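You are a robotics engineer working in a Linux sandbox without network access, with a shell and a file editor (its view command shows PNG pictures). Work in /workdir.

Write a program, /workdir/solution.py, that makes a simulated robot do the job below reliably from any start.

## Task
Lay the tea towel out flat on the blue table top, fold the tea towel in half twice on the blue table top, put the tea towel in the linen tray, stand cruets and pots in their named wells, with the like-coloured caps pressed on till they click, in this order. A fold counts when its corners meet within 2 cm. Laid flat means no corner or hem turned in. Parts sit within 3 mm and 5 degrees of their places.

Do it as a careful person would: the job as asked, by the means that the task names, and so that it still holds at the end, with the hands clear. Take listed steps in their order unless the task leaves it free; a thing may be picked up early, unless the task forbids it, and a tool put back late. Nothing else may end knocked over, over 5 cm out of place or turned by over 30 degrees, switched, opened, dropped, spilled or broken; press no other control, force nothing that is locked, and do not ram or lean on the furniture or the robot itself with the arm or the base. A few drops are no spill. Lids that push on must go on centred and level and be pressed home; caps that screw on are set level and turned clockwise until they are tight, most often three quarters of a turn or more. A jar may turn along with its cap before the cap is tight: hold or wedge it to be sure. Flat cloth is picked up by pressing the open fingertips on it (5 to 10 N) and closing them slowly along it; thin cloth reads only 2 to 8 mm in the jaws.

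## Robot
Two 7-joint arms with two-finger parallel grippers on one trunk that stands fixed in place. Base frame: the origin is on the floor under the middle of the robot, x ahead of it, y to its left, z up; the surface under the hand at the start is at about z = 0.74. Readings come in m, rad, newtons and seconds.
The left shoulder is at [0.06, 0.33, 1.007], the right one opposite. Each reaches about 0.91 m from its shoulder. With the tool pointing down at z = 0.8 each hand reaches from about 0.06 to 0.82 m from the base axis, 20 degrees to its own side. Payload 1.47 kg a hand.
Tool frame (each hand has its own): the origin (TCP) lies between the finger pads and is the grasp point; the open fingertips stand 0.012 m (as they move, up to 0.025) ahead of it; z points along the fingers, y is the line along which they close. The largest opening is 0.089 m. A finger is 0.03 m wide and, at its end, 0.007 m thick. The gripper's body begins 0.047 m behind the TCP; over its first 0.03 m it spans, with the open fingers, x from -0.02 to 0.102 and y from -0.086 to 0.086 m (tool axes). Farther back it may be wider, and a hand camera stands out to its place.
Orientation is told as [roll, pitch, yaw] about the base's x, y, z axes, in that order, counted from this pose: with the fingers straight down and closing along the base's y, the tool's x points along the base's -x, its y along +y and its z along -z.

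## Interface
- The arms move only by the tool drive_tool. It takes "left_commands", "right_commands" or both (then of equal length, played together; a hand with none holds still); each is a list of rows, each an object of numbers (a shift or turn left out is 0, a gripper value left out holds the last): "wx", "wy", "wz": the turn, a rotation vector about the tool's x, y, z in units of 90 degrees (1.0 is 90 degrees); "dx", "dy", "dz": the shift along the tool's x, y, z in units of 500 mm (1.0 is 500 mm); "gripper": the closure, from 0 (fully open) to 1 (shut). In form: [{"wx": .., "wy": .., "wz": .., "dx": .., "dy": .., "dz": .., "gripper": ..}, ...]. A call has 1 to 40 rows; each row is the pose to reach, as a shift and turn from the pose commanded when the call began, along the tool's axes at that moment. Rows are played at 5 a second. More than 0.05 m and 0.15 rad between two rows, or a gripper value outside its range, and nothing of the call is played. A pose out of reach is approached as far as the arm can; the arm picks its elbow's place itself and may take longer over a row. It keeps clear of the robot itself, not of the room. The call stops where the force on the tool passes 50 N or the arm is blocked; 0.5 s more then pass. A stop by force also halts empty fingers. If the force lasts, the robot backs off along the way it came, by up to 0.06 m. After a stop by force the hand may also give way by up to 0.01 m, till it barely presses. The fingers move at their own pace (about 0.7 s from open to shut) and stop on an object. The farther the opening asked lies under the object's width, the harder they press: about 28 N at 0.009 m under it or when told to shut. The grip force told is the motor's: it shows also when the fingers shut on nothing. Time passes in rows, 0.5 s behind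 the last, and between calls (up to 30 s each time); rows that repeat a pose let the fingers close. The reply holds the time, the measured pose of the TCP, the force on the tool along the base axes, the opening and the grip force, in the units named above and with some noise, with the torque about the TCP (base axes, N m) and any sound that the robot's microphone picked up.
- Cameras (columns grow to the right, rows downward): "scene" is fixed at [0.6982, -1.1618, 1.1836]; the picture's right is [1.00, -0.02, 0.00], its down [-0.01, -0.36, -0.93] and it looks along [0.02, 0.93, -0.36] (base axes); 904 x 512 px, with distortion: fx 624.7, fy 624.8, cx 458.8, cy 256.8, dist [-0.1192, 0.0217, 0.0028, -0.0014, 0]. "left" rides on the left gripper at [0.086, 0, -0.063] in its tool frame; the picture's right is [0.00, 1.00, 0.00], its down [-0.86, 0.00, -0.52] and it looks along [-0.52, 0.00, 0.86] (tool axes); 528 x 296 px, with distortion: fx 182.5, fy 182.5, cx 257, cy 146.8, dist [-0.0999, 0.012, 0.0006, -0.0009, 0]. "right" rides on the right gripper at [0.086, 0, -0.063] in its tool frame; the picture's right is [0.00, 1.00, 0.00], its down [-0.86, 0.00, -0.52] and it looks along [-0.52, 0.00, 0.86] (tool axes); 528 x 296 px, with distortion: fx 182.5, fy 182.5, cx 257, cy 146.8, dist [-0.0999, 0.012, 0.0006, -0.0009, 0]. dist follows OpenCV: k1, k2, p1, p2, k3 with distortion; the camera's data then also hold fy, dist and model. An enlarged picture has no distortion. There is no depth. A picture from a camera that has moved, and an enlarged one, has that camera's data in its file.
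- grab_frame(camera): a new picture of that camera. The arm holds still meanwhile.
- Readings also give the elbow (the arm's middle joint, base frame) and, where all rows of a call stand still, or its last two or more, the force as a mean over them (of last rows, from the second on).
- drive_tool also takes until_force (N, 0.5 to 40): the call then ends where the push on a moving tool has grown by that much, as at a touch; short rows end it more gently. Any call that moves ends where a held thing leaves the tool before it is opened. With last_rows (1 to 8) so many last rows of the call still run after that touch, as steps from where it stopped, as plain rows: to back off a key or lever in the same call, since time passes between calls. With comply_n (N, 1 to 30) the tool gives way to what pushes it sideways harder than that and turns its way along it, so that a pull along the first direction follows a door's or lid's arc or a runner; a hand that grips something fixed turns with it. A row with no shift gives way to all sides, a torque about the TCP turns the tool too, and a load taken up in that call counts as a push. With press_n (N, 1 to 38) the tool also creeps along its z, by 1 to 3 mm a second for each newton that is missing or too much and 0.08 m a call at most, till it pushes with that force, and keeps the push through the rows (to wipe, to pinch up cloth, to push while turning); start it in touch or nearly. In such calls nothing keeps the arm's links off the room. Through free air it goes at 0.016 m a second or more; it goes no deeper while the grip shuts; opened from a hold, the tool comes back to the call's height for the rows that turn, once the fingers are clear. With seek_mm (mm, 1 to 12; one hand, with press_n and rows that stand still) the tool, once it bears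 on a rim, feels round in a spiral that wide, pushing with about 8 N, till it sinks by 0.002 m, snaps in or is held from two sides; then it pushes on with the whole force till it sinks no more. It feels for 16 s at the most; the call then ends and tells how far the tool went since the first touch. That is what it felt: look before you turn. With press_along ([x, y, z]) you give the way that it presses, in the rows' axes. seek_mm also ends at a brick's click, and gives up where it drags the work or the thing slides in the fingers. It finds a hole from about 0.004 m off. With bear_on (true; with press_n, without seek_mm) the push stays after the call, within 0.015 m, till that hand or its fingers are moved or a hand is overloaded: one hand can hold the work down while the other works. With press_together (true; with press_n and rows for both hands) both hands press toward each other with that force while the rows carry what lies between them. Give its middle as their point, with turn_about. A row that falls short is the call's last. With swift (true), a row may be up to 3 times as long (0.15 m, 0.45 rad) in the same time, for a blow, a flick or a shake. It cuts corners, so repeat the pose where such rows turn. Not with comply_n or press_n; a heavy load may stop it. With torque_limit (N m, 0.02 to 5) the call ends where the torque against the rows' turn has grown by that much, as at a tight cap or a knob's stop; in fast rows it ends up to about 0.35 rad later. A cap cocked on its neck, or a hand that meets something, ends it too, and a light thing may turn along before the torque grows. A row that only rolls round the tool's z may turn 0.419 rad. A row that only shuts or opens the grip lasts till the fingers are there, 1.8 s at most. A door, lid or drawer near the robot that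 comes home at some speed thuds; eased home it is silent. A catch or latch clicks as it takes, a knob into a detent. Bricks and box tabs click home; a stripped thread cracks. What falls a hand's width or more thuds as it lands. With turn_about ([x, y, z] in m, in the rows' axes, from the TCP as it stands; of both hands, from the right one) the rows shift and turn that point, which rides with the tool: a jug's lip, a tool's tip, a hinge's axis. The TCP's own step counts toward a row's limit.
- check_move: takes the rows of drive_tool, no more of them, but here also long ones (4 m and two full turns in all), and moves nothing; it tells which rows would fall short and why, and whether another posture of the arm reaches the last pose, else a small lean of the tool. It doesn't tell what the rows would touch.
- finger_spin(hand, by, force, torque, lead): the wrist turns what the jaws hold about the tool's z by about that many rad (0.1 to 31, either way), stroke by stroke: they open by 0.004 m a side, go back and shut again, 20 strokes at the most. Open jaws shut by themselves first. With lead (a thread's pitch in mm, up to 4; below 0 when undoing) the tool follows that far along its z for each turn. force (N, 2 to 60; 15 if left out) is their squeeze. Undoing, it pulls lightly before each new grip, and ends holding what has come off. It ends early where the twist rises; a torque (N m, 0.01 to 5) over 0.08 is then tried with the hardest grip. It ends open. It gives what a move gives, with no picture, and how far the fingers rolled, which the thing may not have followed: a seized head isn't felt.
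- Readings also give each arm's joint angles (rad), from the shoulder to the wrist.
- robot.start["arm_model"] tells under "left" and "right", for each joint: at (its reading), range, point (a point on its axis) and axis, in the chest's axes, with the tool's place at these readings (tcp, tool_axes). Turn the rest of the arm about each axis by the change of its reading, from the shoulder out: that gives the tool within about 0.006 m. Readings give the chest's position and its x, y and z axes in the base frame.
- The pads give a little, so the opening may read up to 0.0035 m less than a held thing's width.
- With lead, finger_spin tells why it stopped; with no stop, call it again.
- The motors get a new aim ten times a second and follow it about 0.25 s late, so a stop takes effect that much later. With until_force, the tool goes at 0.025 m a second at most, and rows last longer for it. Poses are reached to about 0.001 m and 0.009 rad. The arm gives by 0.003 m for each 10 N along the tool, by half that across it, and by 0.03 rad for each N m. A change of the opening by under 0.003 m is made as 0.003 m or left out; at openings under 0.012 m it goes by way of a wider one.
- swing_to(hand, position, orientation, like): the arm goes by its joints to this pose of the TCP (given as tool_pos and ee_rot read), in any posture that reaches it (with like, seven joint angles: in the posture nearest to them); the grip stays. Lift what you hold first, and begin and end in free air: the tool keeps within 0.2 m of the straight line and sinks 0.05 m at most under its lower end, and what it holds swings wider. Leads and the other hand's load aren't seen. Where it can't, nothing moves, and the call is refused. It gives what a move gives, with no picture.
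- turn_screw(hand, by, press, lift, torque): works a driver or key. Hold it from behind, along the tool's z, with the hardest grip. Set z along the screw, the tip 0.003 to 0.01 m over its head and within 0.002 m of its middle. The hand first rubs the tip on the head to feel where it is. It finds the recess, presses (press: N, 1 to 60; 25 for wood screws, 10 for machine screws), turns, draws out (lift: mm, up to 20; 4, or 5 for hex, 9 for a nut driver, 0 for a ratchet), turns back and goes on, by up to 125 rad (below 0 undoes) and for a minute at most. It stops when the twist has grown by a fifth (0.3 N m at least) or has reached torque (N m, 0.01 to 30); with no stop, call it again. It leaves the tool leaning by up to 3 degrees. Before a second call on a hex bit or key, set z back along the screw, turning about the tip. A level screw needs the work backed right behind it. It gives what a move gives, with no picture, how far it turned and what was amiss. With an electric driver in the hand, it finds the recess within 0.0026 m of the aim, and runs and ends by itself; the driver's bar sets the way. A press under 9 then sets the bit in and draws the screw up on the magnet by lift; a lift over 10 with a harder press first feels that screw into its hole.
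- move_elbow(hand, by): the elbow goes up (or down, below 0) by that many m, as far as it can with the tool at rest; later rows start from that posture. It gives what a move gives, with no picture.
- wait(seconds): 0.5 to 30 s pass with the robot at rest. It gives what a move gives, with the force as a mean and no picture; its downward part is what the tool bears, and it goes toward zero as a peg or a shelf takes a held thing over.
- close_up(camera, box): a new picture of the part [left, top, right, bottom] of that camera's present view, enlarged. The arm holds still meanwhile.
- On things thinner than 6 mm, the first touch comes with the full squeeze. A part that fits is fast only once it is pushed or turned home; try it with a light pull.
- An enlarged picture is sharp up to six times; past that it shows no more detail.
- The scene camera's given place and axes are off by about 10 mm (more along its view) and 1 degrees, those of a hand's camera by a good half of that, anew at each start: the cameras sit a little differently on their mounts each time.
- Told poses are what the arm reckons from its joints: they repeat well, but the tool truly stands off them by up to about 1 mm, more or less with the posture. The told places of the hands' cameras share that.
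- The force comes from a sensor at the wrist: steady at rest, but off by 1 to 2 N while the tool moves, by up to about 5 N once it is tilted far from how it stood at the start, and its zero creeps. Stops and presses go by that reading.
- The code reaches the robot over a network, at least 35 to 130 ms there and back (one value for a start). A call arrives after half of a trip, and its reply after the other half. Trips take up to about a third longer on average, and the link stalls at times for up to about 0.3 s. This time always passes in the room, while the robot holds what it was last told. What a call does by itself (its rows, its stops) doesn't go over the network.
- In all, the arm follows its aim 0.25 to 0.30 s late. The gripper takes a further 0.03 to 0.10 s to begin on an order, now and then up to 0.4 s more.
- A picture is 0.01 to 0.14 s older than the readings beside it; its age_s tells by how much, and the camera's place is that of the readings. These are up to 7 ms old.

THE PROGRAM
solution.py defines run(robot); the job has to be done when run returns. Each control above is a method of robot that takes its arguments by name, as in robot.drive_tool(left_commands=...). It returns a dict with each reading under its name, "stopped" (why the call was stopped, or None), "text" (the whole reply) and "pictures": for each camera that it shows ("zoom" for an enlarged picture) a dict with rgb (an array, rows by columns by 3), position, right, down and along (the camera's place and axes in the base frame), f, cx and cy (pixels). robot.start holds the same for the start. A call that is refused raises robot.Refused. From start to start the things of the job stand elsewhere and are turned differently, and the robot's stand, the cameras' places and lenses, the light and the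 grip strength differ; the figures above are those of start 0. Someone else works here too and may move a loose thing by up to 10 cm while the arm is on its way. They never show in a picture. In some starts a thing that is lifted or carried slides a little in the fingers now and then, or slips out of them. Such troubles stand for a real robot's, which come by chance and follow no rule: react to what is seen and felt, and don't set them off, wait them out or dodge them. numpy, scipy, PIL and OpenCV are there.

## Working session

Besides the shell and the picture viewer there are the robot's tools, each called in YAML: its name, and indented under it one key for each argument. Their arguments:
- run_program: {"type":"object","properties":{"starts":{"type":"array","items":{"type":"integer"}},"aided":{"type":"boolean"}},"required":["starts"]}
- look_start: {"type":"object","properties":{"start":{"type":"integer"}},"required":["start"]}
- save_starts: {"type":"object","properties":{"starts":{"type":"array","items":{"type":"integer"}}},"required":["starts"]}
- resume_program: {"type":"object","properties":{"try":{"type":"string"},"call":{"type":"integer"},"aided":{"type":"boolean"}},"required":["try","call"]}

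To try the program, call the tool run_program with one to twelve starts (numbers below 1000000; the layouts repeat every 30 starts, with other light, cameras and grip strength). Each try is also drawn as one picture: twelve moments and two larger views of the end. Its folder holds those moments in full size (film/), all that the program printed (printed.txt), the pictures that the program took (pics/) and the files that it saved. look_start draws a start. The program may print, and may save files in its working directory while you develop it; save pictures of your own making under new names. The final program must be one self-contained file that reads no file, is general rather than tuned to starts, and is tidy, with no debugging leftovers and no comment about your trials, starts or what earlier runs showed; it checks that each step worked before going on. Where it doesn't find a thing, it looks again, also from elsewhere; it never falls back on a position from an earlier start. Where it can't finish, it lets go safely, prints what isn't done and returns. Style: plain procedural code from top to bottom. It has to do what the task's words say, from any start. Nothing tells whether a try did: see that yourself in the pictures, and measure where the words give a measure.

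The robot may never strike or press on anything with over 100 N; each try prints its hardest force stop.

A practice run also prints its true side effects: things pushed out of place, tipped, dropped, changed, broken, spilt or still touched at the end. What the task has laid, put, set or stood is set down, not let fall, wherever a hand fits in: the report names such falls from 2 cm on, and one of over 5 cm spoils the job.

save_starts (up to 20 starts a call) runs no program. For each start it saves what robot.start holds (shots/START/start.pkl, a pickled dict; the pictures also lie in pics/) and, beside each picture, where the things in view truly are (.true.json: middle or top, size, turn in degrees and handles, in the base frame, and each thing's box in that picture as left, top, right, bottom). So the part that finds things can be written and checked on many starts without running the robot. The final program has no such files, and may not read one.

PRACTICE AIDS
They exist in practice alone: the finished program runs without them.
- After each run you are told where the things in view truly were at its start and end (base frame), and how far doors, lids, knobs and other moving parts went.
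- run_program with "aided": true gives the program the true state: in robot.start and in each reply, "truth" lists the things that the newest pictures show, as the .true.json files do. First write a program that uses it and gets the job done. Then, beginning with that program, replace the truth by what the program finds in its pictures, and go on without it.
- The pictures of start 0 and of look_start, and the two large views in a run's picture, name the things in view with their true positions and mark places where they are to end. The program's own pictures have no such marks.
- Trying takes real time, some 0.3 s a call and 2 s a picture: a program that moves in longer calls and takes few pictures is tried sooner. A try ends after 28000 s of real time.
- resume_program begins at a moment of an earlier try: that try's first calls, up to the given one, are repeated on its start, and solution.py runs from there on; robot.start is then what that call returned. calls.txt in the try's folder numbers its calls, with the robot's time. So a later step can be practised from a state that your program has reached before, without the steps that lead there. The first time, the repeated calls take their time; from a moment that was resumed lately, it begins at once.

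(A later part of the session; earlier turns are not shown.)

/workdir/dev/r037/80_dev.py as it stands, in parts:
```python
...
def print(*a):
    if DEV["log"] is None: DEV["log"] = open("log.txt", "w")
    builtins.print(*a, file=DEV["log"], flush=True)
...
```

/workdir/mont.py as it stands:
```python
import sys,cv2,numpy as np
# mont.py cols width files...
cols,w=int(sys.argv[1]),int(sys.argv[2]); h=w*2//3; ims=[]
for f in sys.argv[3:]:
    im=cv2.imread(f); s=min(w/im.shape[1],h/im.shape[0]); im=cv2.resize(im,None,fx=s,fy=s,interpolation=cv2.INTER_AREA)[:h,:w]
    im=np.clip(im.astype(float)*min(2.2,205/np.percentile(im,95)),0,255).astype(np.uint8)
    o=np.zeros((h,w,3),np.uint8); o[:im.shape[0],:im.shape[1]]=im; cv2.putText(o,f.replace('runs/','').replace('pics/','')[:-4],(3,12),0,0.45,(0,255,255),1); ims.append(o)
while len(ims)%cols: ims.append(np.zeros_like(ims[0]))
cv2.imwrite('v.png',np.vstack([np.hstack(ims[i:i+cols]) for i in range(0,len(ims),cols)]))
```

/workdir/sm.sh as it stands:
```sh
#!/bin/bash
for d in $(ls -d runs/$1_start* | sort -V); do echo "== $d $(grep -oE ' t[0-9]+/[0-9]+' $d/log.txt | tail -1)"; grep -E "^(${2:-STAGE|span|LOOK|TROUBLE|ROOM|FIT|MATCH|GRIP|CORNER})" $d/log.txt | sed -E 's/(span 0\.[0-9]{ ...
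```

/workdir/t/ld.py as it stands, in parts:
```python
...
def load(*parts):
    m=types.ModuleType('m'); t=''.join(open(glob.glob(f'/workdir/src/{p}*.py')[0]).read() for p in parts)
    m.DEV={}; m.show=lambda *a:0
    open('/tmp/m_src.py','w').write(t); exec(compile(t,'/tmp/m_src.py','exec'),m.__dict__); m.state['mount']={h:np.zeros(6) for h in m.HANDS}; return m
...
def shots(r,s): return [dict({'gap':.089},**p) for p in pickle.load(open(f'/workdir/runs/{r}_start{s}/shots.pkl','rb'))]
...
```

```bash
cd /workdir && cat src/20_see.py src/35_survey.py src/80_dev.py src/90_exp.py src/91_res.py
```

```text
# ---------------------------------------------------------------- seeing

def camera_of(picture, mount=None):
    """The place and axes of a picture's camera, corrected by how it sits on its mount."""
    mount = state["mount"][picture["hand"]] if mount is None else mount
    axes = np.stack([picture["right"], picture["down"], picture["along"]], axis=1)
    return picture["position"] + axes @ mount[:3], axes @ Rotation.from_rotvec(mount[3:]).as_matrix()


def project(picture, points):
    origin, axes = camera_of(picture)
    local = (points - origin) @ axes
    depth = np.maximum(local[..., 2], 1e-3)
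    x, y = local[..., 0] / depth, local[..., 1] / depth
    if "dist" in picture:
        k1, k2, p1, p2 = picture["dist"][:4]
        r2 = np.minimum(x * x + y * y, 5.0)
        radial = 1 + k1 * r2 + k2 * r2 * r2
        x, y = (x * radial + 2 * p1 * x * y + p2 * (r2 + 2 * x * x),
                y * radial + p1 * (r2 + 2 * y * y) + 2 * p2 * x * y)
    return np.stack([picture["f"] * x + picture["cx"], picture.get("fy", picture["f"]) * y + picture["cy"]], axis=-1)


def snapshot(hand):
    return dict(state["robot"].grab_frame(camera=hand)["pictures"][hand], hand=hand, gap=gap_of(hand))


def enlargement(hand, points):
    """A picture of just the part of the hand camera's view that holds these points."""
    position, axes = pose_of(hand)
    pitch = math.radians(CAMERA_PITCH)
    lens = dict(state["lens"][hand], hand=hand, position=position + axes @ CAMERA_IN_TOOL, right=axes[:, 1],
                down=axes @ [-math.cos(pitch), 0, -math.sin(pitch)], along=axes @ [-math.sin(pitch), 0, math.cos(pitch)])
    pixels = project(lens, np.asarray(points))
    size = np.array(lens["rgb"].shape[1::-1])
    low = np.clip(pixels.min(axis=0), 0, size - 40)
    high = np.clip(pixels.max(axis=0), low + 40, size)
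    box = [int(value) for value in (*low, *high)]
    return dict(state["robot"].close_up(camera=hand, box=box)["pictures"]["zoom"], hand=hand, gap=gap_of(hand))


def ring(centre, radius, height=0.0):
    return np.array([above(centre[:2] + radius * way, height) for way in CIRCLE])


def view_pose(hand, point, height, azimuth=None):
    """A pose from which the camera sees the point from this height, from as nearly overhead as the arm can."""
    radial = outward(hand, point)
    azimuth = radial if azimuth is None else azimuth
    for back in sorted(np.arange(-0.2, 0.45, 0.01), key=abs):
        axes = lean(math.degrees(math.atan2(back, height)), radial) @ attitude(azimuth, CAMERA_PITCH - 13)
        pose = (above(np.asarray(point)[:2] - back * heading(radial), height) - axes @ CAMERA_IN_TOOL, axes)
        if not too_far(hand, pose) and not too_near(hand, pose):
            return pose
    raise Trouble("no view of that place is in reach")


def log_colours(rgb):
    """Redness, blueness and lightness, on scales on which the light's colour is a mere offset."""
    logs = np.log(cv2.GaussianBlur(rgb.astype(np.float32), (0, 0), 0.8) + 4)
    return np.stack([logs[..., 0] - logs[..., 1], logs[..., 2] - logs[..., 1], logs.mean(axis=2)], axis=-1)


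def table_colour(picture):
    """The colour of the blue top, which is the bluest large thing in a wide view."""
    colours = log_colours(picture["rgb"]).reshape(-1, 3)
    colours = colours[colours[:, 2] > np.median(colours[:, 2]) - 0.3]
    blueness = colours[:, 1] - colours[:, 0]
    return np.median(colours[blueness > np.percentile(blueness, 90) - 0.12], axis=0)


def tints(picture):
    return log_colours(picture["rgb"]) - state["blue"][picture["hand"]]


def sample(picture, image, points):
    """An image's values at points in space, and which of them are in view and not behind the fingers."""
    pixels = project(picture, points).astype(np.float32)
    seen = np.all((pixels >= 1) & (pixels <= np.array(image.shape[1::-1]) - 2), axis=-1)
    sideways, down = np.moveaxis((pixels - [picture["cx"], picture["cy"]]) / picture["f"], -1, 0)
    seen &= (down < 0.21) | ((down < 0.65) & (np.abs(sideways) < 4 * picture["gap"] - 0.02))
    flat = np.resize(pixels, (pixels[..., 0].size // 1000 + 1, 1000, 2))
    values = cv2.remap(image, flat, None, cv2.INTER_LINEAR).reshape(-1, *image.shape[2:])
    return values[:seen.size].reshape(*seen.shape, *image.shape[2:]), seen


def flatten(picture, image, centre, radius, cell, height=0.0):
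    """Resample an image on a level square grid; gives the values, where they are in view, and the grid's points."""
    steps = np.arange(radius, -radius, -cell)
    grid = np.stack(np.meshgrid(centre[0] + steps, centre[1] + steps, [TABLE_Z + height], indexing="ij"), axis=-1)[:, :, 0]
    return (*sample(picture, image, grid), grid[..., :2])


def disc(radius):
    return cv2.getStructuringElement(cv2.MORPH_ELLIPSE, (2 * radius + 1, 2 * radius + 1))


def tidy(mask, radius):
    """The mask without specks, threads and pinholes."""
    mask = cv2.morphologyEx(mask.astype(np.uint8), cv2.MORPH_CLOSE, disc(1))
    return cv2.morphologyEx(mask, cv2.MORPH_OPEN, disc(radius)) > 0


# ---------------------------------------------------------------- getting to know the table

def search(hand, what, find, pictures=()):
    """Look from one place after another till `find` makes the thing out in the pictures."""
    found = find(pictures) if pictures else None
    for ahead, aside, height, azimuth in ((0.6, 0.33, 0.5, 0), (0.5, 0.42, 0.36, 70), (0.5, 0.15, 0.36, -70), (0.72, 0.3, 0.36, 0)):
        if found is not None:
            return found
        fly({hand: view_pose(hand, (ahead, min(aside * SIDE[hand], 0.24)), height, azimuth)})
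        found = find([snapshot(hand)])
    if found is None:
        raise Trouble(f"the {what} is not to be seen")
    return found


def close_view(hand, name):
    shape, place = SHAPE[name], state["things"][name]
    return enlargement(hand, np.vstack([ring(place, shape["radius"] + 0.025, floor_at(place) + height) for height in (0, shape["height"])]))


def measure(picture, name):
    """The exact place of a thing that stands about where it was last seen, or None."""
    floor = floor_at(state["things"][name])
    rough = find_thing([picture], name, state["things"][name], 0.025, floor=floor)
    return None if rough is None else fit_upright(picture, name, rough, floor)


def sightings(hand, names):
    """The direction, in the camera's axes, to the top of each of these things that the hand can see."""
    for name in names:
        picture = close_view(hand, name)
        place = measure(picture, name)
        DEV.setdefault("shots", []).append(dict(picture, tag="cal " + name, truth=DEV.get("truth")))  #dev
        if place is not None:
            origin, axes = camera_of(picture)
            yield name, picture, unit((above(place, SHAPE[name]["height"]) - origin) @ axes)


def fit_mounts(seen):
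    """Work out how the cameras sit on their mounts, so that all sightings agree on where the things stand."""
    names = list(state["things"])
    start = np.concatenate([np.zeros(12)] + [state["things"][name] for name in names])
    leeway = ([0.008] * 3 + [0.015] * 3) * 2 + [0.05] * 2 * len(names)

    def unpack(values):
        return dict(zip(HANDS, values[:12].reshape(2, 6))), dict(zip(names, values[12:].reshape(-1, 2)))

    def misses(values):
        mounts, places = unpack(values)
        found = [(values - start) / leeway]
        for name, picture, direction in seen:
            origin, axes = camera_of(picture, mounts[picture["hand"]])
            found.append((unit((above(places[name], SHAPE[name]["height"]) - origin) @ axes) - direction) / 0.0015)
        return np.concatenate(found)

    values = start
    for loss in ("soft_l1", "cauchy"):
        values = least_squares(misses, values, loss=loss, x_scale=0.01).x
    print("CAL", len(seen), np.round(np.linalg.norm(misses(values)[len(start):].reshape(-1, 3), axis=1) * 1.5).astype(int).tolist(), np.round(values[:12] * 1000))  #dev
    state["mount"], state["things"] = unpack(values)


def calibrate():
    """Look at the small things from several sides with each hand, and correct the cameras by that."""
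    seen = []
    for hand, count, middle in (("right", 6, (0.45, -0.33)), ("left", 3, (0.45, 0.0))):
        names = sorted(SHAPE, key=lambda name: distance(state["things"][name], middle))[:count]
        centre = np.mean([state["things"][name] for name in names[:count - 1]], axis=0)
        for azimuth, height in ((70, 0.28), (-20, 0.42), (-100, 0.28)):
            fly({hand: view_pose(hand, centre, height, azimuth)})
            seen += sightings(hand, names)
        rest(hand)
    fit_mounts(seen)


def locate_tray(pictures=()):
    centre = search("left", "linen tray", find_tray, pictures)[0]
    fly({"left": view_pose("left", (centre[0] - 0.02, min(centre[1], state["table"][1][1] - 0.27)), 0.45, 0)})
    state["tray"] = search("left", "linen tray", find_tray, [snapshot("left")])


def survey():
    """Find the table, the tray, the stand and the small things."""
    pictures = {hand: [] for hand in HANDS}
    for ahead, height in ((0.62, 0.55), (0.56, 0.32)):
        fly({hand: view_pose(hand, (ahead, aside), height, 0) for hand, aside in (("left", 0.24), ("right", -0.33))})
        for hand in HANDS:
            pictures[hand].append(snapshot(hand))
    state["lens"] = {hand: pictures[hand][0] for hand in HANDS}
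    state["blue"] = {hand: table_colour(pictures[hand][0]) for hand in HANDS}
    state["table"] = find_table(pictures["right"])
    state["tray"] = search("left", "linen tray", find_tray, pictures["left"])
    state["stand"] = search("right", "cruet stand", find_stand, pictures["right"])
    for name in SHAPE:
        state["things"][name] = search("right", name, lambda views: find_thing(views, name), pictures["right"])
    calibrate()
    state["table"] = find_table(pictures["right"])
    state["stand"] = find_stand(pictures["right"]) or state["stand"]
    locate_tray(pictures["left"])


import time, builtins, pickle
DEV = {"t0": time.time(), "n": 0, "log": None, "k": 0}
np.set_printoptions(precision=3, suppress=True, linewidth=200)
def print(*a):
    if DEV["log"] is None: DEV["log"] = open("log.txt", "w")
    builtins.print(*a, file=DEV["log"], flush=True)
IDS = {(0.54, 0.03, 1.03): 0, (0.44, 0.16, 1.02): 1, (0.46, 0.05, 0.99): 2, (0.38, 0.07, 1.06): 3, (0.46, 0.02, 1.06): 4, (0.45, 0.09, 0.99): 5, (0.46, 0.2, 0.99): 6, (0.45, 0.11, 0.99): 7, (0.36, 0.14, 1.09): 8, (0.5, 0.08, 0.98): 9, (0.51, 0.1, 1.03): 10, (0.38, 0.07, 1.09): 11, (0.39, 0.03, 1.08): 12, (0.44, 0.14, 1.06): 13, (0.44, 0.15, 1.02): 14, (0.46, -0.0, 1.01): 15, (0.39, 0.05, 1.06): 16, (0.39, 0.06, 1.07): 17, (0.46, 0.07, 1.03): 18, (0.39, 0.05, 1.08): 19, (0.49, 0.1, 1.01): 20, (0.44, 0.14, 0.99): 21, (0.58, 0.22, 0.99): 22, (0.44, 0.16, 1.03): 23, (0.39, 0.03, 1.05): 24, (0.39, 0.05, 1.09): 25, (0.49, 0.1, 1.04): 26, (0.46, 0.04, 0.99): 27, (0.45, 0.09, 1.03): 28, (0.46, 0.02, 1.05): 29}
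class Spy:
    def __init__(self, robot):
        self.robot = robot; self.start = robot.start; self.Refused = robot.Refused
        DEV["all"] = {t["name"] + "_top" * ("top" in t): t for t in robot.start.get("truth", [])}; DEV["truth"] = list(DEV["all"].values())
        if "left_tool_pos" in robot.start:
            DEV["id"] = min(IDS.items(), key=lambda kv: np.linalg.norm(np.array(kv[0]) - robot.start["left_tool_pos"]))[1]
    def __getattr__(self, name):
        def go(**kw):
            import inspect
            who = [f.function for f in inspect.stack()[1:7] if f.function not in ("call", "play", "travel", "carry", "go", "run", "<module>")][:2]
            r = getattr(self.robot, name)(**kw); DEV["n"] += 1
            o = "%d %s" % (DEV["n"], "<".join(who))
            if "left_tool_pos" in r:
                o += " t%.0f/%.0f" % (r["t"], time.time() - DEV["t0"])
                for h in HANDS:
                    if h + "_commands" in kw or kw.get("hand") == h:
                        o += " %s%s F%s g%.1f/%.0f" % (h[0].upper(), np.round(np.array(r[h + "_tool_pos"]) * 1000).astype(int).tolist(), np.round(r[h + "_force"]).astype(int).tolist(), r[h + "_finger_gap"] * 1000, r[h + "_grip_force"])
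                        if DEV.get("joints") or (h == "left" and r["left_elbow"][1] > 0.36): o += " E%s J%s" % (np.round(np.array(r[h + "_elbow"]) * 1000).astype(int).tolist(), np.round(np.degrees(r[h + "_joint angles"])).astype(int).tolist())
                if r["stopped"]: o += " STOP " + r["stopped"][:90]
                for l in r["text"].split("\n"):
                    if "out of reach" in l or "heard" in l: o += " !!" + l[:170]
                for t in r.get("truth") or []:
                    if t["name"] == "tea towel" and "bay" in state and DEV.get("cloth"):
                        c = np.array(t["own_corners"]); c = np.c_[in_bay(c), c[:, 2] - TABLE_Z]
                        o += " C%s o%.2f" % (np.round(c * 1000).astype(int).tolist(), t["lies_open"])
                print(o.replace(", ", ","))
            if r.get("truth"):
                DEV["all"].update({t["name"] + "_top" * ("top" in t): t for t in r["truth"]}); DEV["truth"] = list(DEV["all"].values())
            return r
        return go
def peek(at=None, w=200):
    if "scene" not in state["robot"].start["pictures"]: return state["robot"].grab_frame(camera="scene")
    pic = dict(state["robot"].start["pictures"]["scene"], hand="scene"); state["mount"]["scene"] = np.zeros(6)
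    u = project(pic, above(bay(0.2, 0) if at is None else at, 0))
    x, y = int(np.clip(u[0] - w, 0, 903 - 2 * w)), int(np.clip(u[1] - w * 0.9, 0, 511 - w * 1.13))
    state["robot"].close_up(camera="scene", box=[x, y, x + 2 * w, int(y + w * 1.13)])
def show(picture, centre, radius, contour):
    im = flatten(picture, picture["rgb"], centre, radius, CLOTH_CELL, 0.002)[0][..., ::-1].copy()
    im[contour[:, 1], contour[:, 0]] = (0, 255, 0)
    for t in DEV.get("truth", []):
        if t["name"] == "tea towel":
            for i, c in enumerate(t["own_corners"]):
                p = (int((centre[1] + radius - c[1]) / CLOTH_CELL), int((centre[0] + radius - c[0]) / CLOTH_CELL))
                cv2.circle(im, p, 3, (0, 255, 255), 1); cv2.putText(im, str(i), p, 0, 0.5, (0, 255, 255))
    cv2.imwrite("o%03d.png" % DEV["n"], im)
def miss(name, place):
    t = DEV["all"].get(name.replace(" cap", " cruet cap"))
    return None if t is None else np.round((place[:2] - np.array(t["centre"][:2])) * 1000, 1)
def report(tag):
    print("TRUTH", tag, " ".join("%s%s/%s" % (n[:3], np.round(np.array(t["centre"]) * 1000).astype(int).tolist(), t.get("tilt")) for n, t in DEV["all"].items() if "cruet" in n or "pot" in n).replace(", ", ","))
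def towel():
    return next(t for t in DEV["truth"] if t["name"] == "tea towel")
def mismatch():
    c = np.array(towel()["own_corners"])[:, :2]
    print("MATCH", [np.round((in_bay(c[i]) - in_bay(c[j])) * 1000).astype(int).tolist() for i, j in ((0, 3), (1, 2))], "max", round(1000 * max(distance(a, b) for a in c for b in c)))
def run(robot):
    state.update(robot=Spy(robot), reading=robot.start, mount={hand: np.zeros(6) for hand in HANDS}, things={}, heap=[], wells=None, done=[], taken=None)
    k = DEV["id"]
    one, two = ((0.044, 8), (0.052, 10))[k % 2], ((0.06, 20), (0.07, 16), (0.08, 16))[k % 3]
    DEV["top"] = k % 4 == 0
    try:
        rest("right"); rest("left")
        survey()
        plan_bay()
        print("BAY", state["bay"], state["table"][0], state["tray"])
        rest("left")
        state["heap"] = see_towel("right", bay(0.2, 0), 0.3, 0.45)[::4]
        make_room()
        DEV["cloth"] = 1
        outline, state["heap"] = state["heap"], []
        print("STATE", repr({k: state[k] for k in ("mount", "bay", "table", "tray", "stand", "blue", "things")}).replace("\n", ""))
        for attempt in range(3):
            print("STAGE flatten")
            try:
                spread_towel(HANDS[1 - attempt % 2], outline)
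            except Trouble as trouble:
                print("TROUBLE", trouble)
                peek()
                put_down()
            outline = look_down_on(bay(0.24, 0), 0.33)
            try:
                if misfit(outline, (TOWEL_LENGTH, TOWEL_WIDTH)) < 0.04: break
            except Trouble as trouble:
                print("TROUBLE", trouble)
            if time.time() - DEV["t0"] > 1700: raise Trouble("late")
        else:
            raise Trouble("not flat")
        print("STAGE fold1")
        quad = quad_of(outline); place, size = place_of(quad)
        fold((spot(place, (TOWEL_LENGTH - size[0]) / 2 - 0.002, 0)[:2], place[1]), (TOWEL_LENGTH, TOWEL_WIDTH), *one)
        outline = look_down_on(bay(0.14, 0), 0.26); mismatch(); misfit(outline, (TOWEL_LENGTH / 2, TOWEL_WIDTH))
        print("STAGE turn")
        outline = look_down_on(turn_left(place_of(quad_of(outline))[0]), 0.26); mismatch(); misfit(outline, (TOWEL_WIDTH, TOWEL_LENGTH / 2))
        print("STAGE fold2")
        place, size = place_of(quad_of(outline))
        fold((spot(place, -0.007, 0)[:2], place[1]), size, *two)
        outline = look_down_on(bay(0.1, 0), 0.22); mismatch(); misfit(outline, (TOWEL_WIDTH / 2, TOWEL_LENGTH / 2))
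        print("STAGE tray")
        put_in_tray(*place_of(quad_of(outline)))
        fly({"left": view_pose("left", state["tray"][0] - [0, 0.08], 0.4, 0)})
        DEV["shots"].append(dict(enlargement("left", ring(state["tray"][0], 0.22)), tag="tray", truth=DEV["truth"])); mismatch()
        DEV["cloth"] = 0
        fill_stand()
        rest("right")
        print("STAGE done")
    except (Trouble, robot.Refused) as trouble:
        print("TROUBLE", trouble)
        peek()
    finally:
        pickle.dump(DEV.get("shots"), open("shots.pkl", "wb"))
from numpy import array, float32
def resume(robot):
    state.update(robot=Spy(robot), reading=robot.start, heap=[], wells=None, done=[], taken=None)
    state.update(SAVED)
    DEV["cloth"] = 1
    call("wait", seconds=0.5)
    state["lens"] = {hand: snapshot(hand) for hand in HANDS}
    state["robot"].start["pictures"] = {"scene": state["robot"].grab_frame(camera="scene")["pictures"]["scene"]}
def true_quad():
    c = np.array(towel()["own_corners"])[:, :2]
    return c
def run(robot):
    resume(robot)
    try:
        trial()
    except (Trouble, robot.Refused) as trouble:
        print("TROUBLE", trouble)
        peek()
    finally:
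        pickle.dump(DEV.get("shots"), open("shots.pkl", "wb"))
```

```bash
cd /workdir && cat t/f2.py t/f3.py res.py rs.sh
```

```text
def slide_jaws(poses, start, end, force, drift=(0, 0), settle=3):
    shares = [0] * settle + list(np.linspace(0, 1, round(abs(start - end) / 0.005) + 1)[1:]) + [1] * 2
    play({hand: [((position + share * np.append(drift, 0) + 0.0001 * (1 + i % 2) * axes[:, 0], axes), start + share * (end - start))
                 for i, share in enumerate(shares)] for hand, (position, axes) in poses.items()},
         press_n=force, press_along=unit(-sum(axes[2] * [1, 0, 1] for _, axes in poses.values())).tolist())
def side(place):
    peek(spot(place, 0, -0.12), 70)
def trial():
    c = true_quad()
    far, near = (c[[0, 3]], c[[1, 2]]) if c[0, 0] > c[1, 0] else (c[[1, 2]], c[[0, 3]])
    yaw = bearing(far.mean(axis=0) - near.mean(axis=0))
    mid = c.mean(axis=0) + 0.117 * heading(yaw + 90)
    place, size = (mid + V["off"] * heading(yaw), yaw), (0.317, 0.234)
    half, span, yaw = size[0] / 2, size[1] - 0.07, state["bay"][1]
    grasps = {hand: (spot(place, 0, SIDE[hand] * span / 2), place[1] + 90 * SIDE[hand]) for hand in HANDS}
    print("VARIANT", V)
    if V.get("pre"):
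        gap = V["pre"]
        fly({hand: touch_pose(hand, *grasp, 0.05) for hand, grasp in grasps.items()}, gap=gap)
        poses = {hand: touch_pose(hand, *grasp, 0.003) for hand, grasp in grasps.items()}
        travel({hand: [pose] for hand, pose in poses.items()}, step=0.025)
        slide_jaws(poses, gap, 0.002, V.get("pf", 8))
        print("GRIP pre", [gap_of(hand) for hand in HANDS]); side(place)
        slide_jaws({hand: pose_of(hand) for hand in HANDS}, 0.002, V.get("un", gap), V.get("pf", 8), settle=1)
        side(place)
        travel({hand: [raised(pose_of(hand), 0.02)] for hand in HANDS}, step=0.02)
        gap = V["gap"]
        travel({hand: [touch_pose(hand, *grasp, 0.02)] for hand, grasp in grasps.items()}, gap=gap)
        travel({hand: [pose] for hand, pose in poses.items()}, step=0.025)
        slide_jaws(poses, gap, 0.002, V["force"])
        squeeze(list(grasps), 0.0, 0.003); set_gap(list(grasps), 0.0)
    else:
        pinch(grasps, V["gap"], V["force"])
    print("GRIP", [gap_of(hand) for hand in HANDS]); side(place)
    span = distance(tip_of("left"), tip_of("right")) - 0.003
    trail(span, [(-half / 4, half + 0.015)], place=place, step=0.03)
    edge, azimuths = along_bay(state["table"][0][0]), {hand: yaw + 90 * SIDE[hand] for hand in HANDS}
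    trail(span, [(edge - 0.05, half + 0.015), (edge - 0.05, half - 0.06)], azimuths, step=0.04)
    trail(span, [(half - 0.08, 0.05), (half - 0.01, 0.012)], azimuths, step=0.025)
    open_ahead(HANDS, 0.05 * heading(yaw), 0.06)
    mismatch(); peek(bay(0.08, -0.1), 70)
def slide_jaws(poses, start, end, force, drift=(0, 0), settle=3, tail=2):
    shares = [0] * settle + list(np.linspace(0, 1, round(abs(start - end) / 0.005) + 1)[1:]) + [1] * tail
    play({hand: [((position + share * np.append(drift, 0) + 0.0001 * (1 + i % 2) * axes[:, 0], axes), start + share * (end - start))
                 for i, share in enumerate(shares)] for hand, (position, axes) in poses.items()},
         press_n=force, press_along=unit(-sum(axes[2] * [1, 0, 1] for _, axes in poses.values())).tolist())
def side(place):
    peek(spot(place, 0, -0.12), 70)
def fold2():
    c = true_quad()
    far, near = (c[[0, 3]], c[[1, 2]]) if c[0, 0] > c[1, 0] else (c[[1, 2]], c[[0, 3]])
    yaw = bearing(far.mean(axis=0) - near.mean(axis=0))
    mid = c.mean(axis=0) + 0.117 * heading(yaw + 90)
    place, size = (mid + V["off"] * heading(yaw), yaw), (0.317, 0.234)
    half, span, yaw = size[0] / 2, size[1] - V.get("inset", 0.07), state["bay"][1]
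    grasps = {hand: (spot(place, 0, SIDE[hand] * span / 2), place[1] + 90 * SIDE[hand]) for hand in HANDS}
    print("VARIANT", V)
    gap, mid = V["gap"], V["mid"]
    fly({hand: touch_pose(hand, *grasp, 0.05) for hand, grasp in grasps.items()}, gap=gap)
    poses = {hand: touch_pose(hand, *grasp, 0.003) for hand, grasp in grasps.items()}
    travel({hand: [pose] for hand, pose in poses.items()}, step=0.025)
    slide_jaws(poses, gap, mid, V["force"], tail=1)
    side(place)
    poses = {hand: touch_pose(hand, *grasp, V.get("h", 0.003)) for hand, grasp in grasps.items()}
    play({hand: [(raised(pose, 0.0001 * (i % 2)), g) for i, g in enumerate([mid] * 2 + list(np.linspace(mid, 0.0, 7)[1:]) + [0] * 2)] for hand, pose in poses.items()})
    set_gap(list(grasps), 0.0)
    print("GRIP", [gap_of(hand) for hand in HANDS]); side(place)
    span = distance(tip_of("left"), tip_of("right")) - 0.003
    trail(span, [(-half / 4, half + 0.015)], place=place, step=0.03)
    edge, azimuths = along_bay(state["table"][0][0]), {hand: yaw + 90 * SIDE[hand] for hand in HANDS}
    trail(span, [(edge - 0.05, half + 0.015), (edge - 0.05, half - 0.06)], azimuths, step=0.04)
    trail(span, [(half - 0.08, 0.05), (half - 0.01, 0.012)], azimuths, step=0.025)
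    open_ahead(HANDS, 0.05 * heading(yaw), 0.06)
    mismatch(); peek(bay(0.08, -0.1), 70)
OVERHANG = 0.035
def slide_to_edge(place, size):
    goal = (np.array([state["table"][0][0] + size[1] / 2 - OVERHANG, place[0][1]]), -90)
    def pose(share, height):
        now = [start + share * (end - start) for start, end in zip(place, goal)]
        return touch_pose("left", spot(now, 0, -0.03) + [0.04 * math.sin(math.pi * share), 0, 0], now[1] + 90, height)
    fly({"left": pose(0, 0.04)}, gap=0.075)
    travel({"left": [pose(0, 0.003)]}, step=0.02)
    shares = [0.001, 0.002, 0.003, 0.004] + list(np.linspace(0.02, 1, 22))
    play({"left": [(pose(share, 0.003), None) for share in shares]}, press_n=4)
    rise(["left"], 0.09)
    return goal
def scoop_pose(aside, ahead, height, gap, tilt=40):
    axes = lean(tilt, 0) @ attitude(90)
    tip = np.array([state["table"][0][0] + ahead, aside, TABLE_Z + height])
    return tip + gap / 2 * axes[:, 1] - (FINGERTIP - 0.013 * (gap / FULL_GAP) ** 3.8) * axes[:, 2], axes
def transfer(place, size):
    tray = state["tray"]
    goal = slide_to_edge(place, size)
    aside = goal[0][1] + size[0] / 2 - V.get("from", 0.05)
    travel({"left": [scoop_pose(aside, -0.055, 0.04, 0.075), scoop_pose(aside, -0.04, -0.005, 0.075), scoop_pose(aside, -0.022, -0.03, 0.075)]}, step=0.025)
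    peek([state["table"][0][0], aside], 70)
    way = [(-0.015, -0.03, 0.075), (-0.012, -0.022, 0.075), (-0.011, -0.012, 0.07), (-0.01, -0.003, 0.06), (-0.007, 0.005, 0.045), (-0.002, 0.01, 0.03), (0.003, 0.012, 0.015), (0.005, 0.013, 0.0), (0.005, 0.0131, 0.0)]
    play({"left": [(scoop_pose(aside, *station), station[2]) for station in way]})
    set_gap(["left"], 0)
    print("GRIP", gap_of("left")); peek([state["table"][0][0], aside], 70)
    edge = state["table"][0][0]
    travel({"left": [tip_pose("left", above((edge + 0.06, aside), 0.12), 90), tip_pose("left", above((edge + 0.11, aside), 0.29), 90)]}, step=0.03)
    off = V.get("lat", 0.02)
    carry({"left": [(spot(tray, -0.11, off, 0.29), tray[1] + 90)]}, step=0.03)
    peek(tray[0], 130)
    carry({"left": [(spot(tray, along, off, height), tray[1] + 90) for along, height in ((-0.125, 0.235), (-0.09, 0.2), (-0.01, 0.12), (0.085, 0.02))]}, step=0.02)
    peek(tray[0], 130)
    open_ahead(["left"], 0.025 * heading(tray[1]), 0.04)
    fly({"left": view_pose("left", state["tray"][0] - [0, 0.08], 0.4, 0)})
    enlargement("left", ring(state["tray"][0], 0.2)); mismatch()
def trial():
    fold2()
    outline = look_down_on(bay(0.1, 0), 0.22); misfit(outline, (TOWEL_WIDTH / 2, TOWEL_LENGTH / 2))
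    DEV["joints"] = 1
    transfer(*place_of(quad_of(outline)))
# res.py RUN_START trialfile "V = ..." : build a resume program
import sys,glob,re
st=[l for l in open(f'/workdir/runs/{sys.argv[1]}/log.txt') if l.startswith('STATE')][-1][6:]
t=''.join(open(glob.glob(f'/workdir/src/{p}*.py')[0]).read() for p in '10 20 30 35 40 45 50 80 91'.split())
t+='SAVED = '+st+'\n'+open('/workdir/'+sys.argv[2]).read()+'\n'+(sys.argv[3] if len(sys.argv)>3 else '')+'\n'
compile(t,'solution.py','exec'); open('/workdir/solution.py','w').write(t)
#!/bin/bash
# rs.sh runs... : short summary + side pictures of resumed fold trials
F=""
for r in "$@"; do d=$(ls -d runs/${r}_start* | head -1); grep -E "VARIANT|pinch<|slide_jaws|GRIP|MATCH|TROUBLE|open_ahead<" $d/log.txt | grep -v "fly<\|rise<" | sed -E 's/<[a-z_]+//; s/ t[0-9]+\/[0-9]+//; s/ F\[[^]]*\]//g' | cut -c1-200; F="$F $(ls $d/pics/*zoom.png | tail -${N:-2} | tr '\n' ' ')"; done
python3 mont.py ${C:-4} ${W:-480} $F
```

```bash
cd /workdir && for r in 038 039 040 041 042 043 044; do d=$(ls -d runs/${r}_start* | head -1); echo == $r; grep -E "VARIANT|GRIP|MATCH" $d/log.txt | cut -c1-160; grep "rise<open_ahead" $d/log.txt | head -1 | grep -o " C.*"; done; python3 - <<'E'
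import pickle,glob
s=pickle.load(open(glob.glob('/workdir/runs/044_start2/shots.pkl')[0],'rb'))
print([t for t in s[0]['truth'] if 'towel' in t['name'] or 'tray' in t['name']])
E
```

```text
== 038
VARIANT {'off': 0.0, 'pre': 0.044, 'gap': 0.075, 'force': 16}
GRIP pre [0.0053, 0.0024]
GRIP [0.0044, 0.0041]
MATCH [[-38, -14], [-4, 6]] max 40
 C[[11,-113,1],[30,-122,3],[34,-128,2],[49,-99,1]] o0.26
== 039
VARIANT {'off': 0.0, 'gap': 0.066, 'force': 16}
GRIP [0.0041, 0.0083]
MATCH [[-17, 3], [-3, 4]] max 17
 C[[38,-129,1],[48,-130,6],[51,-134,7],[55,-132,1]] o0.26
== 040
VARIANT {'off': 0.0, 'gap': 0.058, 'force': 16}
GRIP [0.006, 0.0036]
MATCH [[-11, 4], [-2, 7]] max 15
 C[[13,-120,2],[11,-116,7],[13,-123,7],[24,-124,1]] o0.25
== 041
VARIANT {'off': 0.0, 'gap': 0.088, 'force': 14}
GRIP [0.0048, 0.008]
MATCH [[-22, 8], [3, 2]] max 29
 C[[22,-119,1],[49,-130,4],[46,-132,6],[44,-127,1]] o0.26
== 042
VARIANT {'off': 0.0, 'gap': 0.044, 'force': 20}
GRIP [0.0044, 0.0027]
MATCH [[-29, 10], [-3, 28]] max 39
 C[[-6,-108,1],[23,-103,5],[26,-131,1],[23,-118,1]] o0.27
== 043
VARIANT {'off': 0.0, 'gap': 0.051, 'force': 16}
GRIP [0.0044, 0.0068]
MATCH [[-12, 7], [-12, 12]] max 17
 C[[13,-115,3],[10,-116,7],[22,-128,4],[25,-122,1]] o0.26
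== 044
VARIANT {'off': 0.0, 'gap': 0.06, 'mid': 0.042, 'force': 15}
GRIP [0.0053, 0.0036]
MATCH [[-21, 4], [-16, 13]] max 25
GRIP 0.0133
MATCH [[17, 12], [-20, 22]] max 46
 C[[20,-124,1],[16,-125,6],[32,-138,1],[41,-128,1]] o0.26
[{'name': 'tea towel', 'centre': [0.451, -0.011, 0.744], 'corners': [[0.364, 0.095, 0.749], [0.372, -0.125, 0.746], [0.541, -0.113, 0.756], [0.517, 0.107, 0.754]], 'top_z': 0.764, 'own_corners': [[0.376, -0.124, 0.741], [0.372, -0.125, 0.746], [0.388, -0.138, 0.741], [0.397, -0.128, 0.741]], 'lies_open': 0.26}, {'name': 'linen tray', 'top': [0.63, 0.384, 0.745], 'size': [0.31, 0.23], 'yaw': 176.0}, {'name': 'linen tray', 'centre': [0.63, 0.384, 0.765], 'size': [0.32, 0.24, 0.05], 'yaw': 176.0, 'tilt': 0, 'foot_top_z': [0.74, 0.79]}]
```

```bash
cd /workdir && for r in 039 040; do d=$(ls -d runs/${r}_start* | head -1); cat $d/log.txt | sed -E 's/<[a-z_]+//; s/ t[0-9]+\/[0-9]+//' | cut -c1-260; done; F=""; for r in 038 039 040 041; do d=$(ls -d runs/${r}_start* | head -1); F="$F $(ls $d/pics/*zoom.png | tail -2 | tr '\n' ' ')"; done; python3 mont.py 2 700 $F
```

```text
1 resume C[[314,-118,1],[-4,-106,2],[-5,-108,4],[310,-121,4]] o0.50
VARIANT {'off': 0.0, 'gap': 0.066, 'force': 16}
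5 fly L[518,85,814] F[0,0,0] g65.6/0 R[511,-78,815] F[0,0,0] g66.0/0 C[[314,-118,1],[-4,-106,2],[-5,-108,4],[310,-121,4]] o0.50
6 pinch L[518,85,769] F[0,-1,0] g65.6/0 R[512,-79,768] F[0,0,0] g66.0/0 C[[314,-118,1],[-4,-106,2],[-5,-108,4],[310,-121,4]] o0.50
7 pinch L[521,84,767] F[0,-1,15] g4.4/12 R[513,-76,767] F[-2,1,15] g8.3/27 C[[275,-126,1],[26,-107,2],[26,-110,4],[270,-127,5]] o0.40
TORQUE [([0.04, 0.04, -0.01], array([ 3.2, -2. , -1.4])), ([-0.14, 0.08, 0.0], array([ 1.5,  2.6, -0.8]))]
8 squeeze L[521,84,767] F[0,-2,10] g4.1/28 R[512,-76,767] F[0,2,9] g8.3/27 C[[275,-126,1],[26,-107,2],[26,-110,4],[270,-127,5]] o0.40
9 set_gap L[521,84,767] F[0,-2,10] g4.1/28 R[512,-76,767] F[0,2,9] g8.3/27 C[[275,-126,1],[26,-107,2],[26,-110,4],[270,-127,5]] o0.40
GRIP [0.0041, 0.0083]
11 trail L[476,86,932] F[0,0,0] g4.1/28 R[471,-74,933] F[0,0,0] g4.1/28 C[[121,-117,42],[103,-112,41],[102,-116,43],[135,-119,50]] o0.06
12 trail L[281,78,864] F[0,0,0] g4.1/28 R[281,-78,863] F[0,0,0] g4.1/28 C[[-66,-122,-27],[-84,-117,-28],[-84,-121,-26],[-53,-123,-19]] o0.06
13 trail L[505,78,778] F[0,-1,1] g4.1/28 R[505,-78,779] F[0,0,1] g4.1/28 C[[38,-129,1],[32,-124,4],[32,-126,6],[55,-131,1]] o0.21
14 open_ahead L[555,77,777] F[0,-1,1] g60.4/0 R[555,-78,778] F[0,0,0] g59.7/0 C[[38,-129,1],[49,-130,6],[51,-134,7],[55,-132,1]] o0.26
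15 rise L[554,77,965] F[0,0,0] g60.4/0 R[555,-79,966] F[0,0,0] g59.7/0 C[[38,-129,1],[48,-130,6],[51,-134,7],[55,-132,1]] o0.26
MATCH [[-17, 3], [-3, 4]] max 17
1 resume C[[314,-118,1],[-4,-106,2],[-5,-108,4],[310,-121,4]] o0.50
VARIANT {'off': 0.0, 'gap': 0.058, 'force': 16}
5 fly L[518,85,814] F[0,0,0] g57.6/0 R[511,-78,815] F[0,0,0] g58.0/0 C[[314,-118,1],[-4,-106,2],[-5,-108,4],[310,-121,4]] o0.50
6 pinch L[518,84,769] F[0,-1,0] g57.6/0 R[511,-79,769] F[0,0,0] g58.0/0 C[[314,-118,1],[-4,-106,2],[-5,-108,4],[310,-121,4]] o0.50
7 pinch L[522,84,766] F[-1,0,3] g42.0/0 R[514,-76,766] F[0,0,1] g44.4/0 STOP stopped in row 6 (right hand): the held thing left the tool; the commanded pose is now the C[[307,-121,1],[7,-107,2],[6,-109,4],[302,-124,4]] o0.48
TORQUE [([0.04, 0.05, 0.0], array([ 4.4, -1.7, -1.9])), ([-0.04, -0.01, 0.0], array([ 2.6,  2.8, -1.9]))]
8 squeeze L[522,84,768] F[0,0,0] g6.0/7 R[514,-76,770] F[-1,0,2] g3.6/28 C[[297,-123,1],[14,-109,2],[13,-111,4],[292,-126,4]] o0.46
9 set_gap L[522,84,768] F[0,0,0] g6.0/8 R[514,-76,770] F[0,0,2] g3.6/28 C[[297,-123,1],[14,-109,2],[13,-111,4],[292,-126,4]] o0.46
GRIP [0.006, 0.0036]
11 trail L[478,84,939] F[0,0,0] g6.5/8 R[472,-73,938] F[0,0,0] g3.6/28 C[[117,-113,27],[103,-108,27],[104,-117,32],[123,-116,34]] o0.06
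12 trail L[280,79,864] F[-1,-1,0] g6.0/8 R[281,-79,863] F[0,0,0] g3.6/28 C[[-88,-119,-47],[-99,-114,-46],[-97,-123,-41],[-82,-121,-40]] o0.06
13 trail L[505,79,777] F[0,0,0] g6.5/8 R[504,-78,778] F[-1,0,2] g3.6/28 C[[13,-120,2],[11,-116,6],[12,-122,7],[24,-124,1]] o0.23
14 open_ahead L[556,79,778] F[0,-1,0] g60.0/0 R[555,-78,777] F[0,0,0] g59.7/0 C[[13,-120,2],[11,-116,6],[13,-123,7],[24,-124,1]] o0.26
15 rise L[554,79,965] F[0,0,0] g60.0/0 R[554,-78,966] F[0,0,0] g59.7/0 C[[13,-120,2],[11,-116,7],[13,-123,7],[24,-124,1]] o0.25
MATCH [[-11, 4], [-2, 7]] max 15
```

View /workdir/v.png

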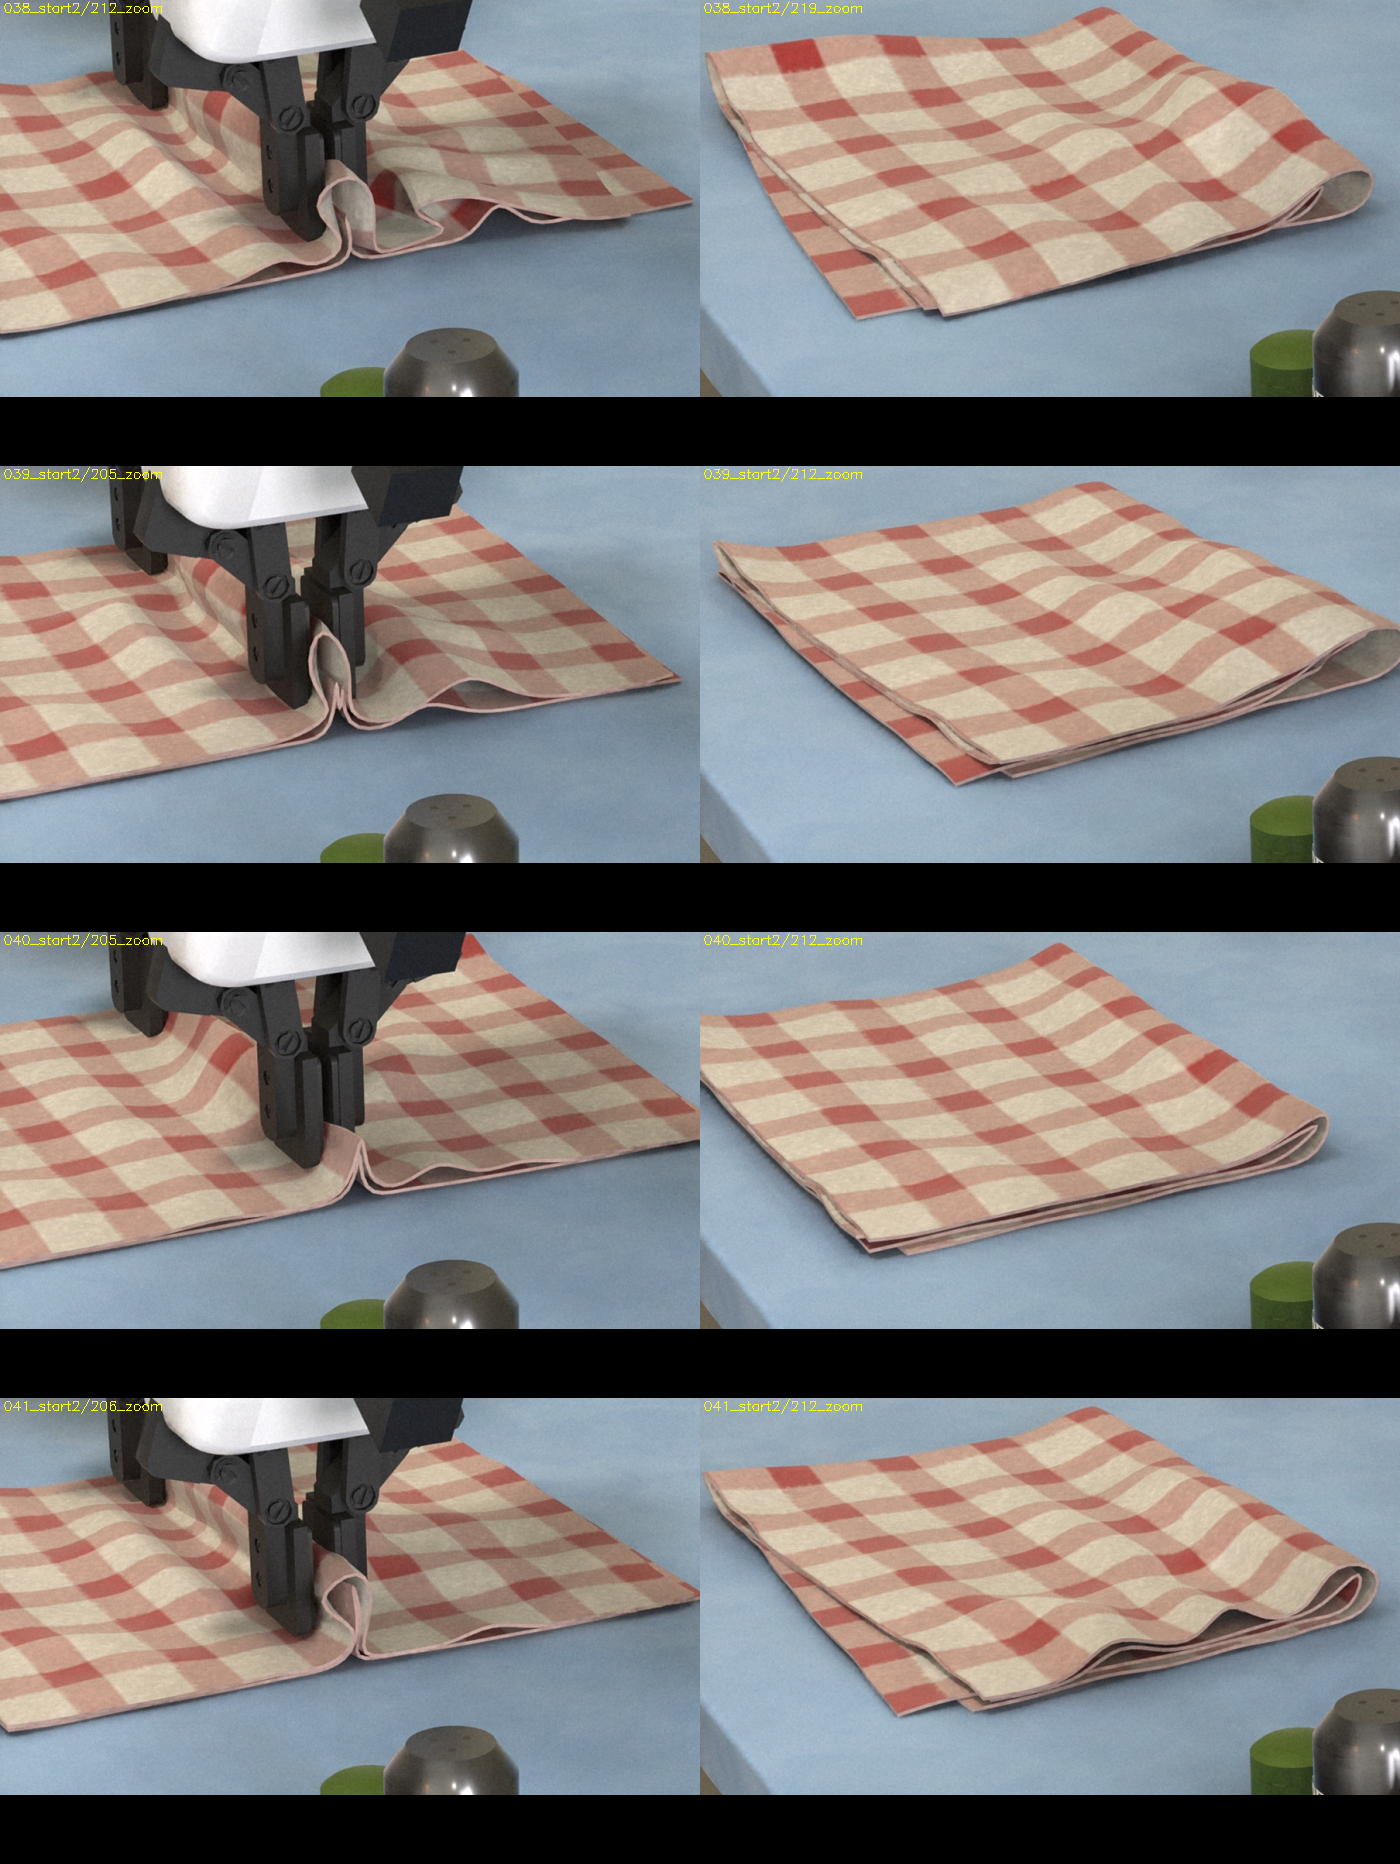

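```bash
cd /workdir && for s in 1 2 3 4 5 6 8 9 10 11; do echo "== $s: $(grep MATCH runs/037_start$s/log.txt | sed 's/.*max//' | tr '\n' ' ') $(grep BAY runs/037_start$s/log.txt | sed -E 's/array//g; s/np.float[0-9]+//g' | cut -c1-200)"; done
```

```text
== 1:  337  338  197  140  BAY (([0.407, 0.09 ]), 0) [ 0.382 -0.498] (([0.694, 0.451]), (-2.666666666666667))
== 2:  319  319  200  104  BAY (([0.356, 0.   ]), 0) [ 0.331 -0.55 ] (([0.632, 0.385]), (-4.0))
== 3:  334  334  268  139  BAY (([ 0.401, -0.02 ]), 0) [ 0.376 -0.547] (([0.672, 0.354]), (23.666666666666668))
== 4:  322  321  30  58  BAY (([0.362, 0.   ]), 0) [ 0.337 -0.598] (([0.514, 0.337]), (-2.666666666666667))
== 5:  337  337  44  64  BAY (([ 0.31, -0.05]), 0) [ 0.232 -0.499] (([0.567, 0.336]), (24.666666666666668))
== 6:  321  321  214  208  BAY (([0.31, 0.06]), 0) [ 0.283 -0.448] (([0.505, 0.432]), (-9.666666666666668))
== 8:  317  317  11  24  BAY (([0.311, 0.1  ]), 0) [ 0.286 -0.448] (([0.474, 0.425]), (2.666666666666666))
== 9:  317  317  277  156  BAY (([ 0.407, -0.1  ]), 0) [ 0.382 -0.598] (([0.662, 0.259]), (-13.333333333333334))
== 10:  319  318  58  54  BAY (([ 0.404, -0.06 ]), 0) [ 0.379 -0.496] (([0.613, 0.308]), (16.333333333333332))
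== 11:  348  348  76  89  BAY (([ 0.404, -0.01 ]), 0) [ 0.379 -0.547] (([0.677, 0.371]), (-6.0))
```

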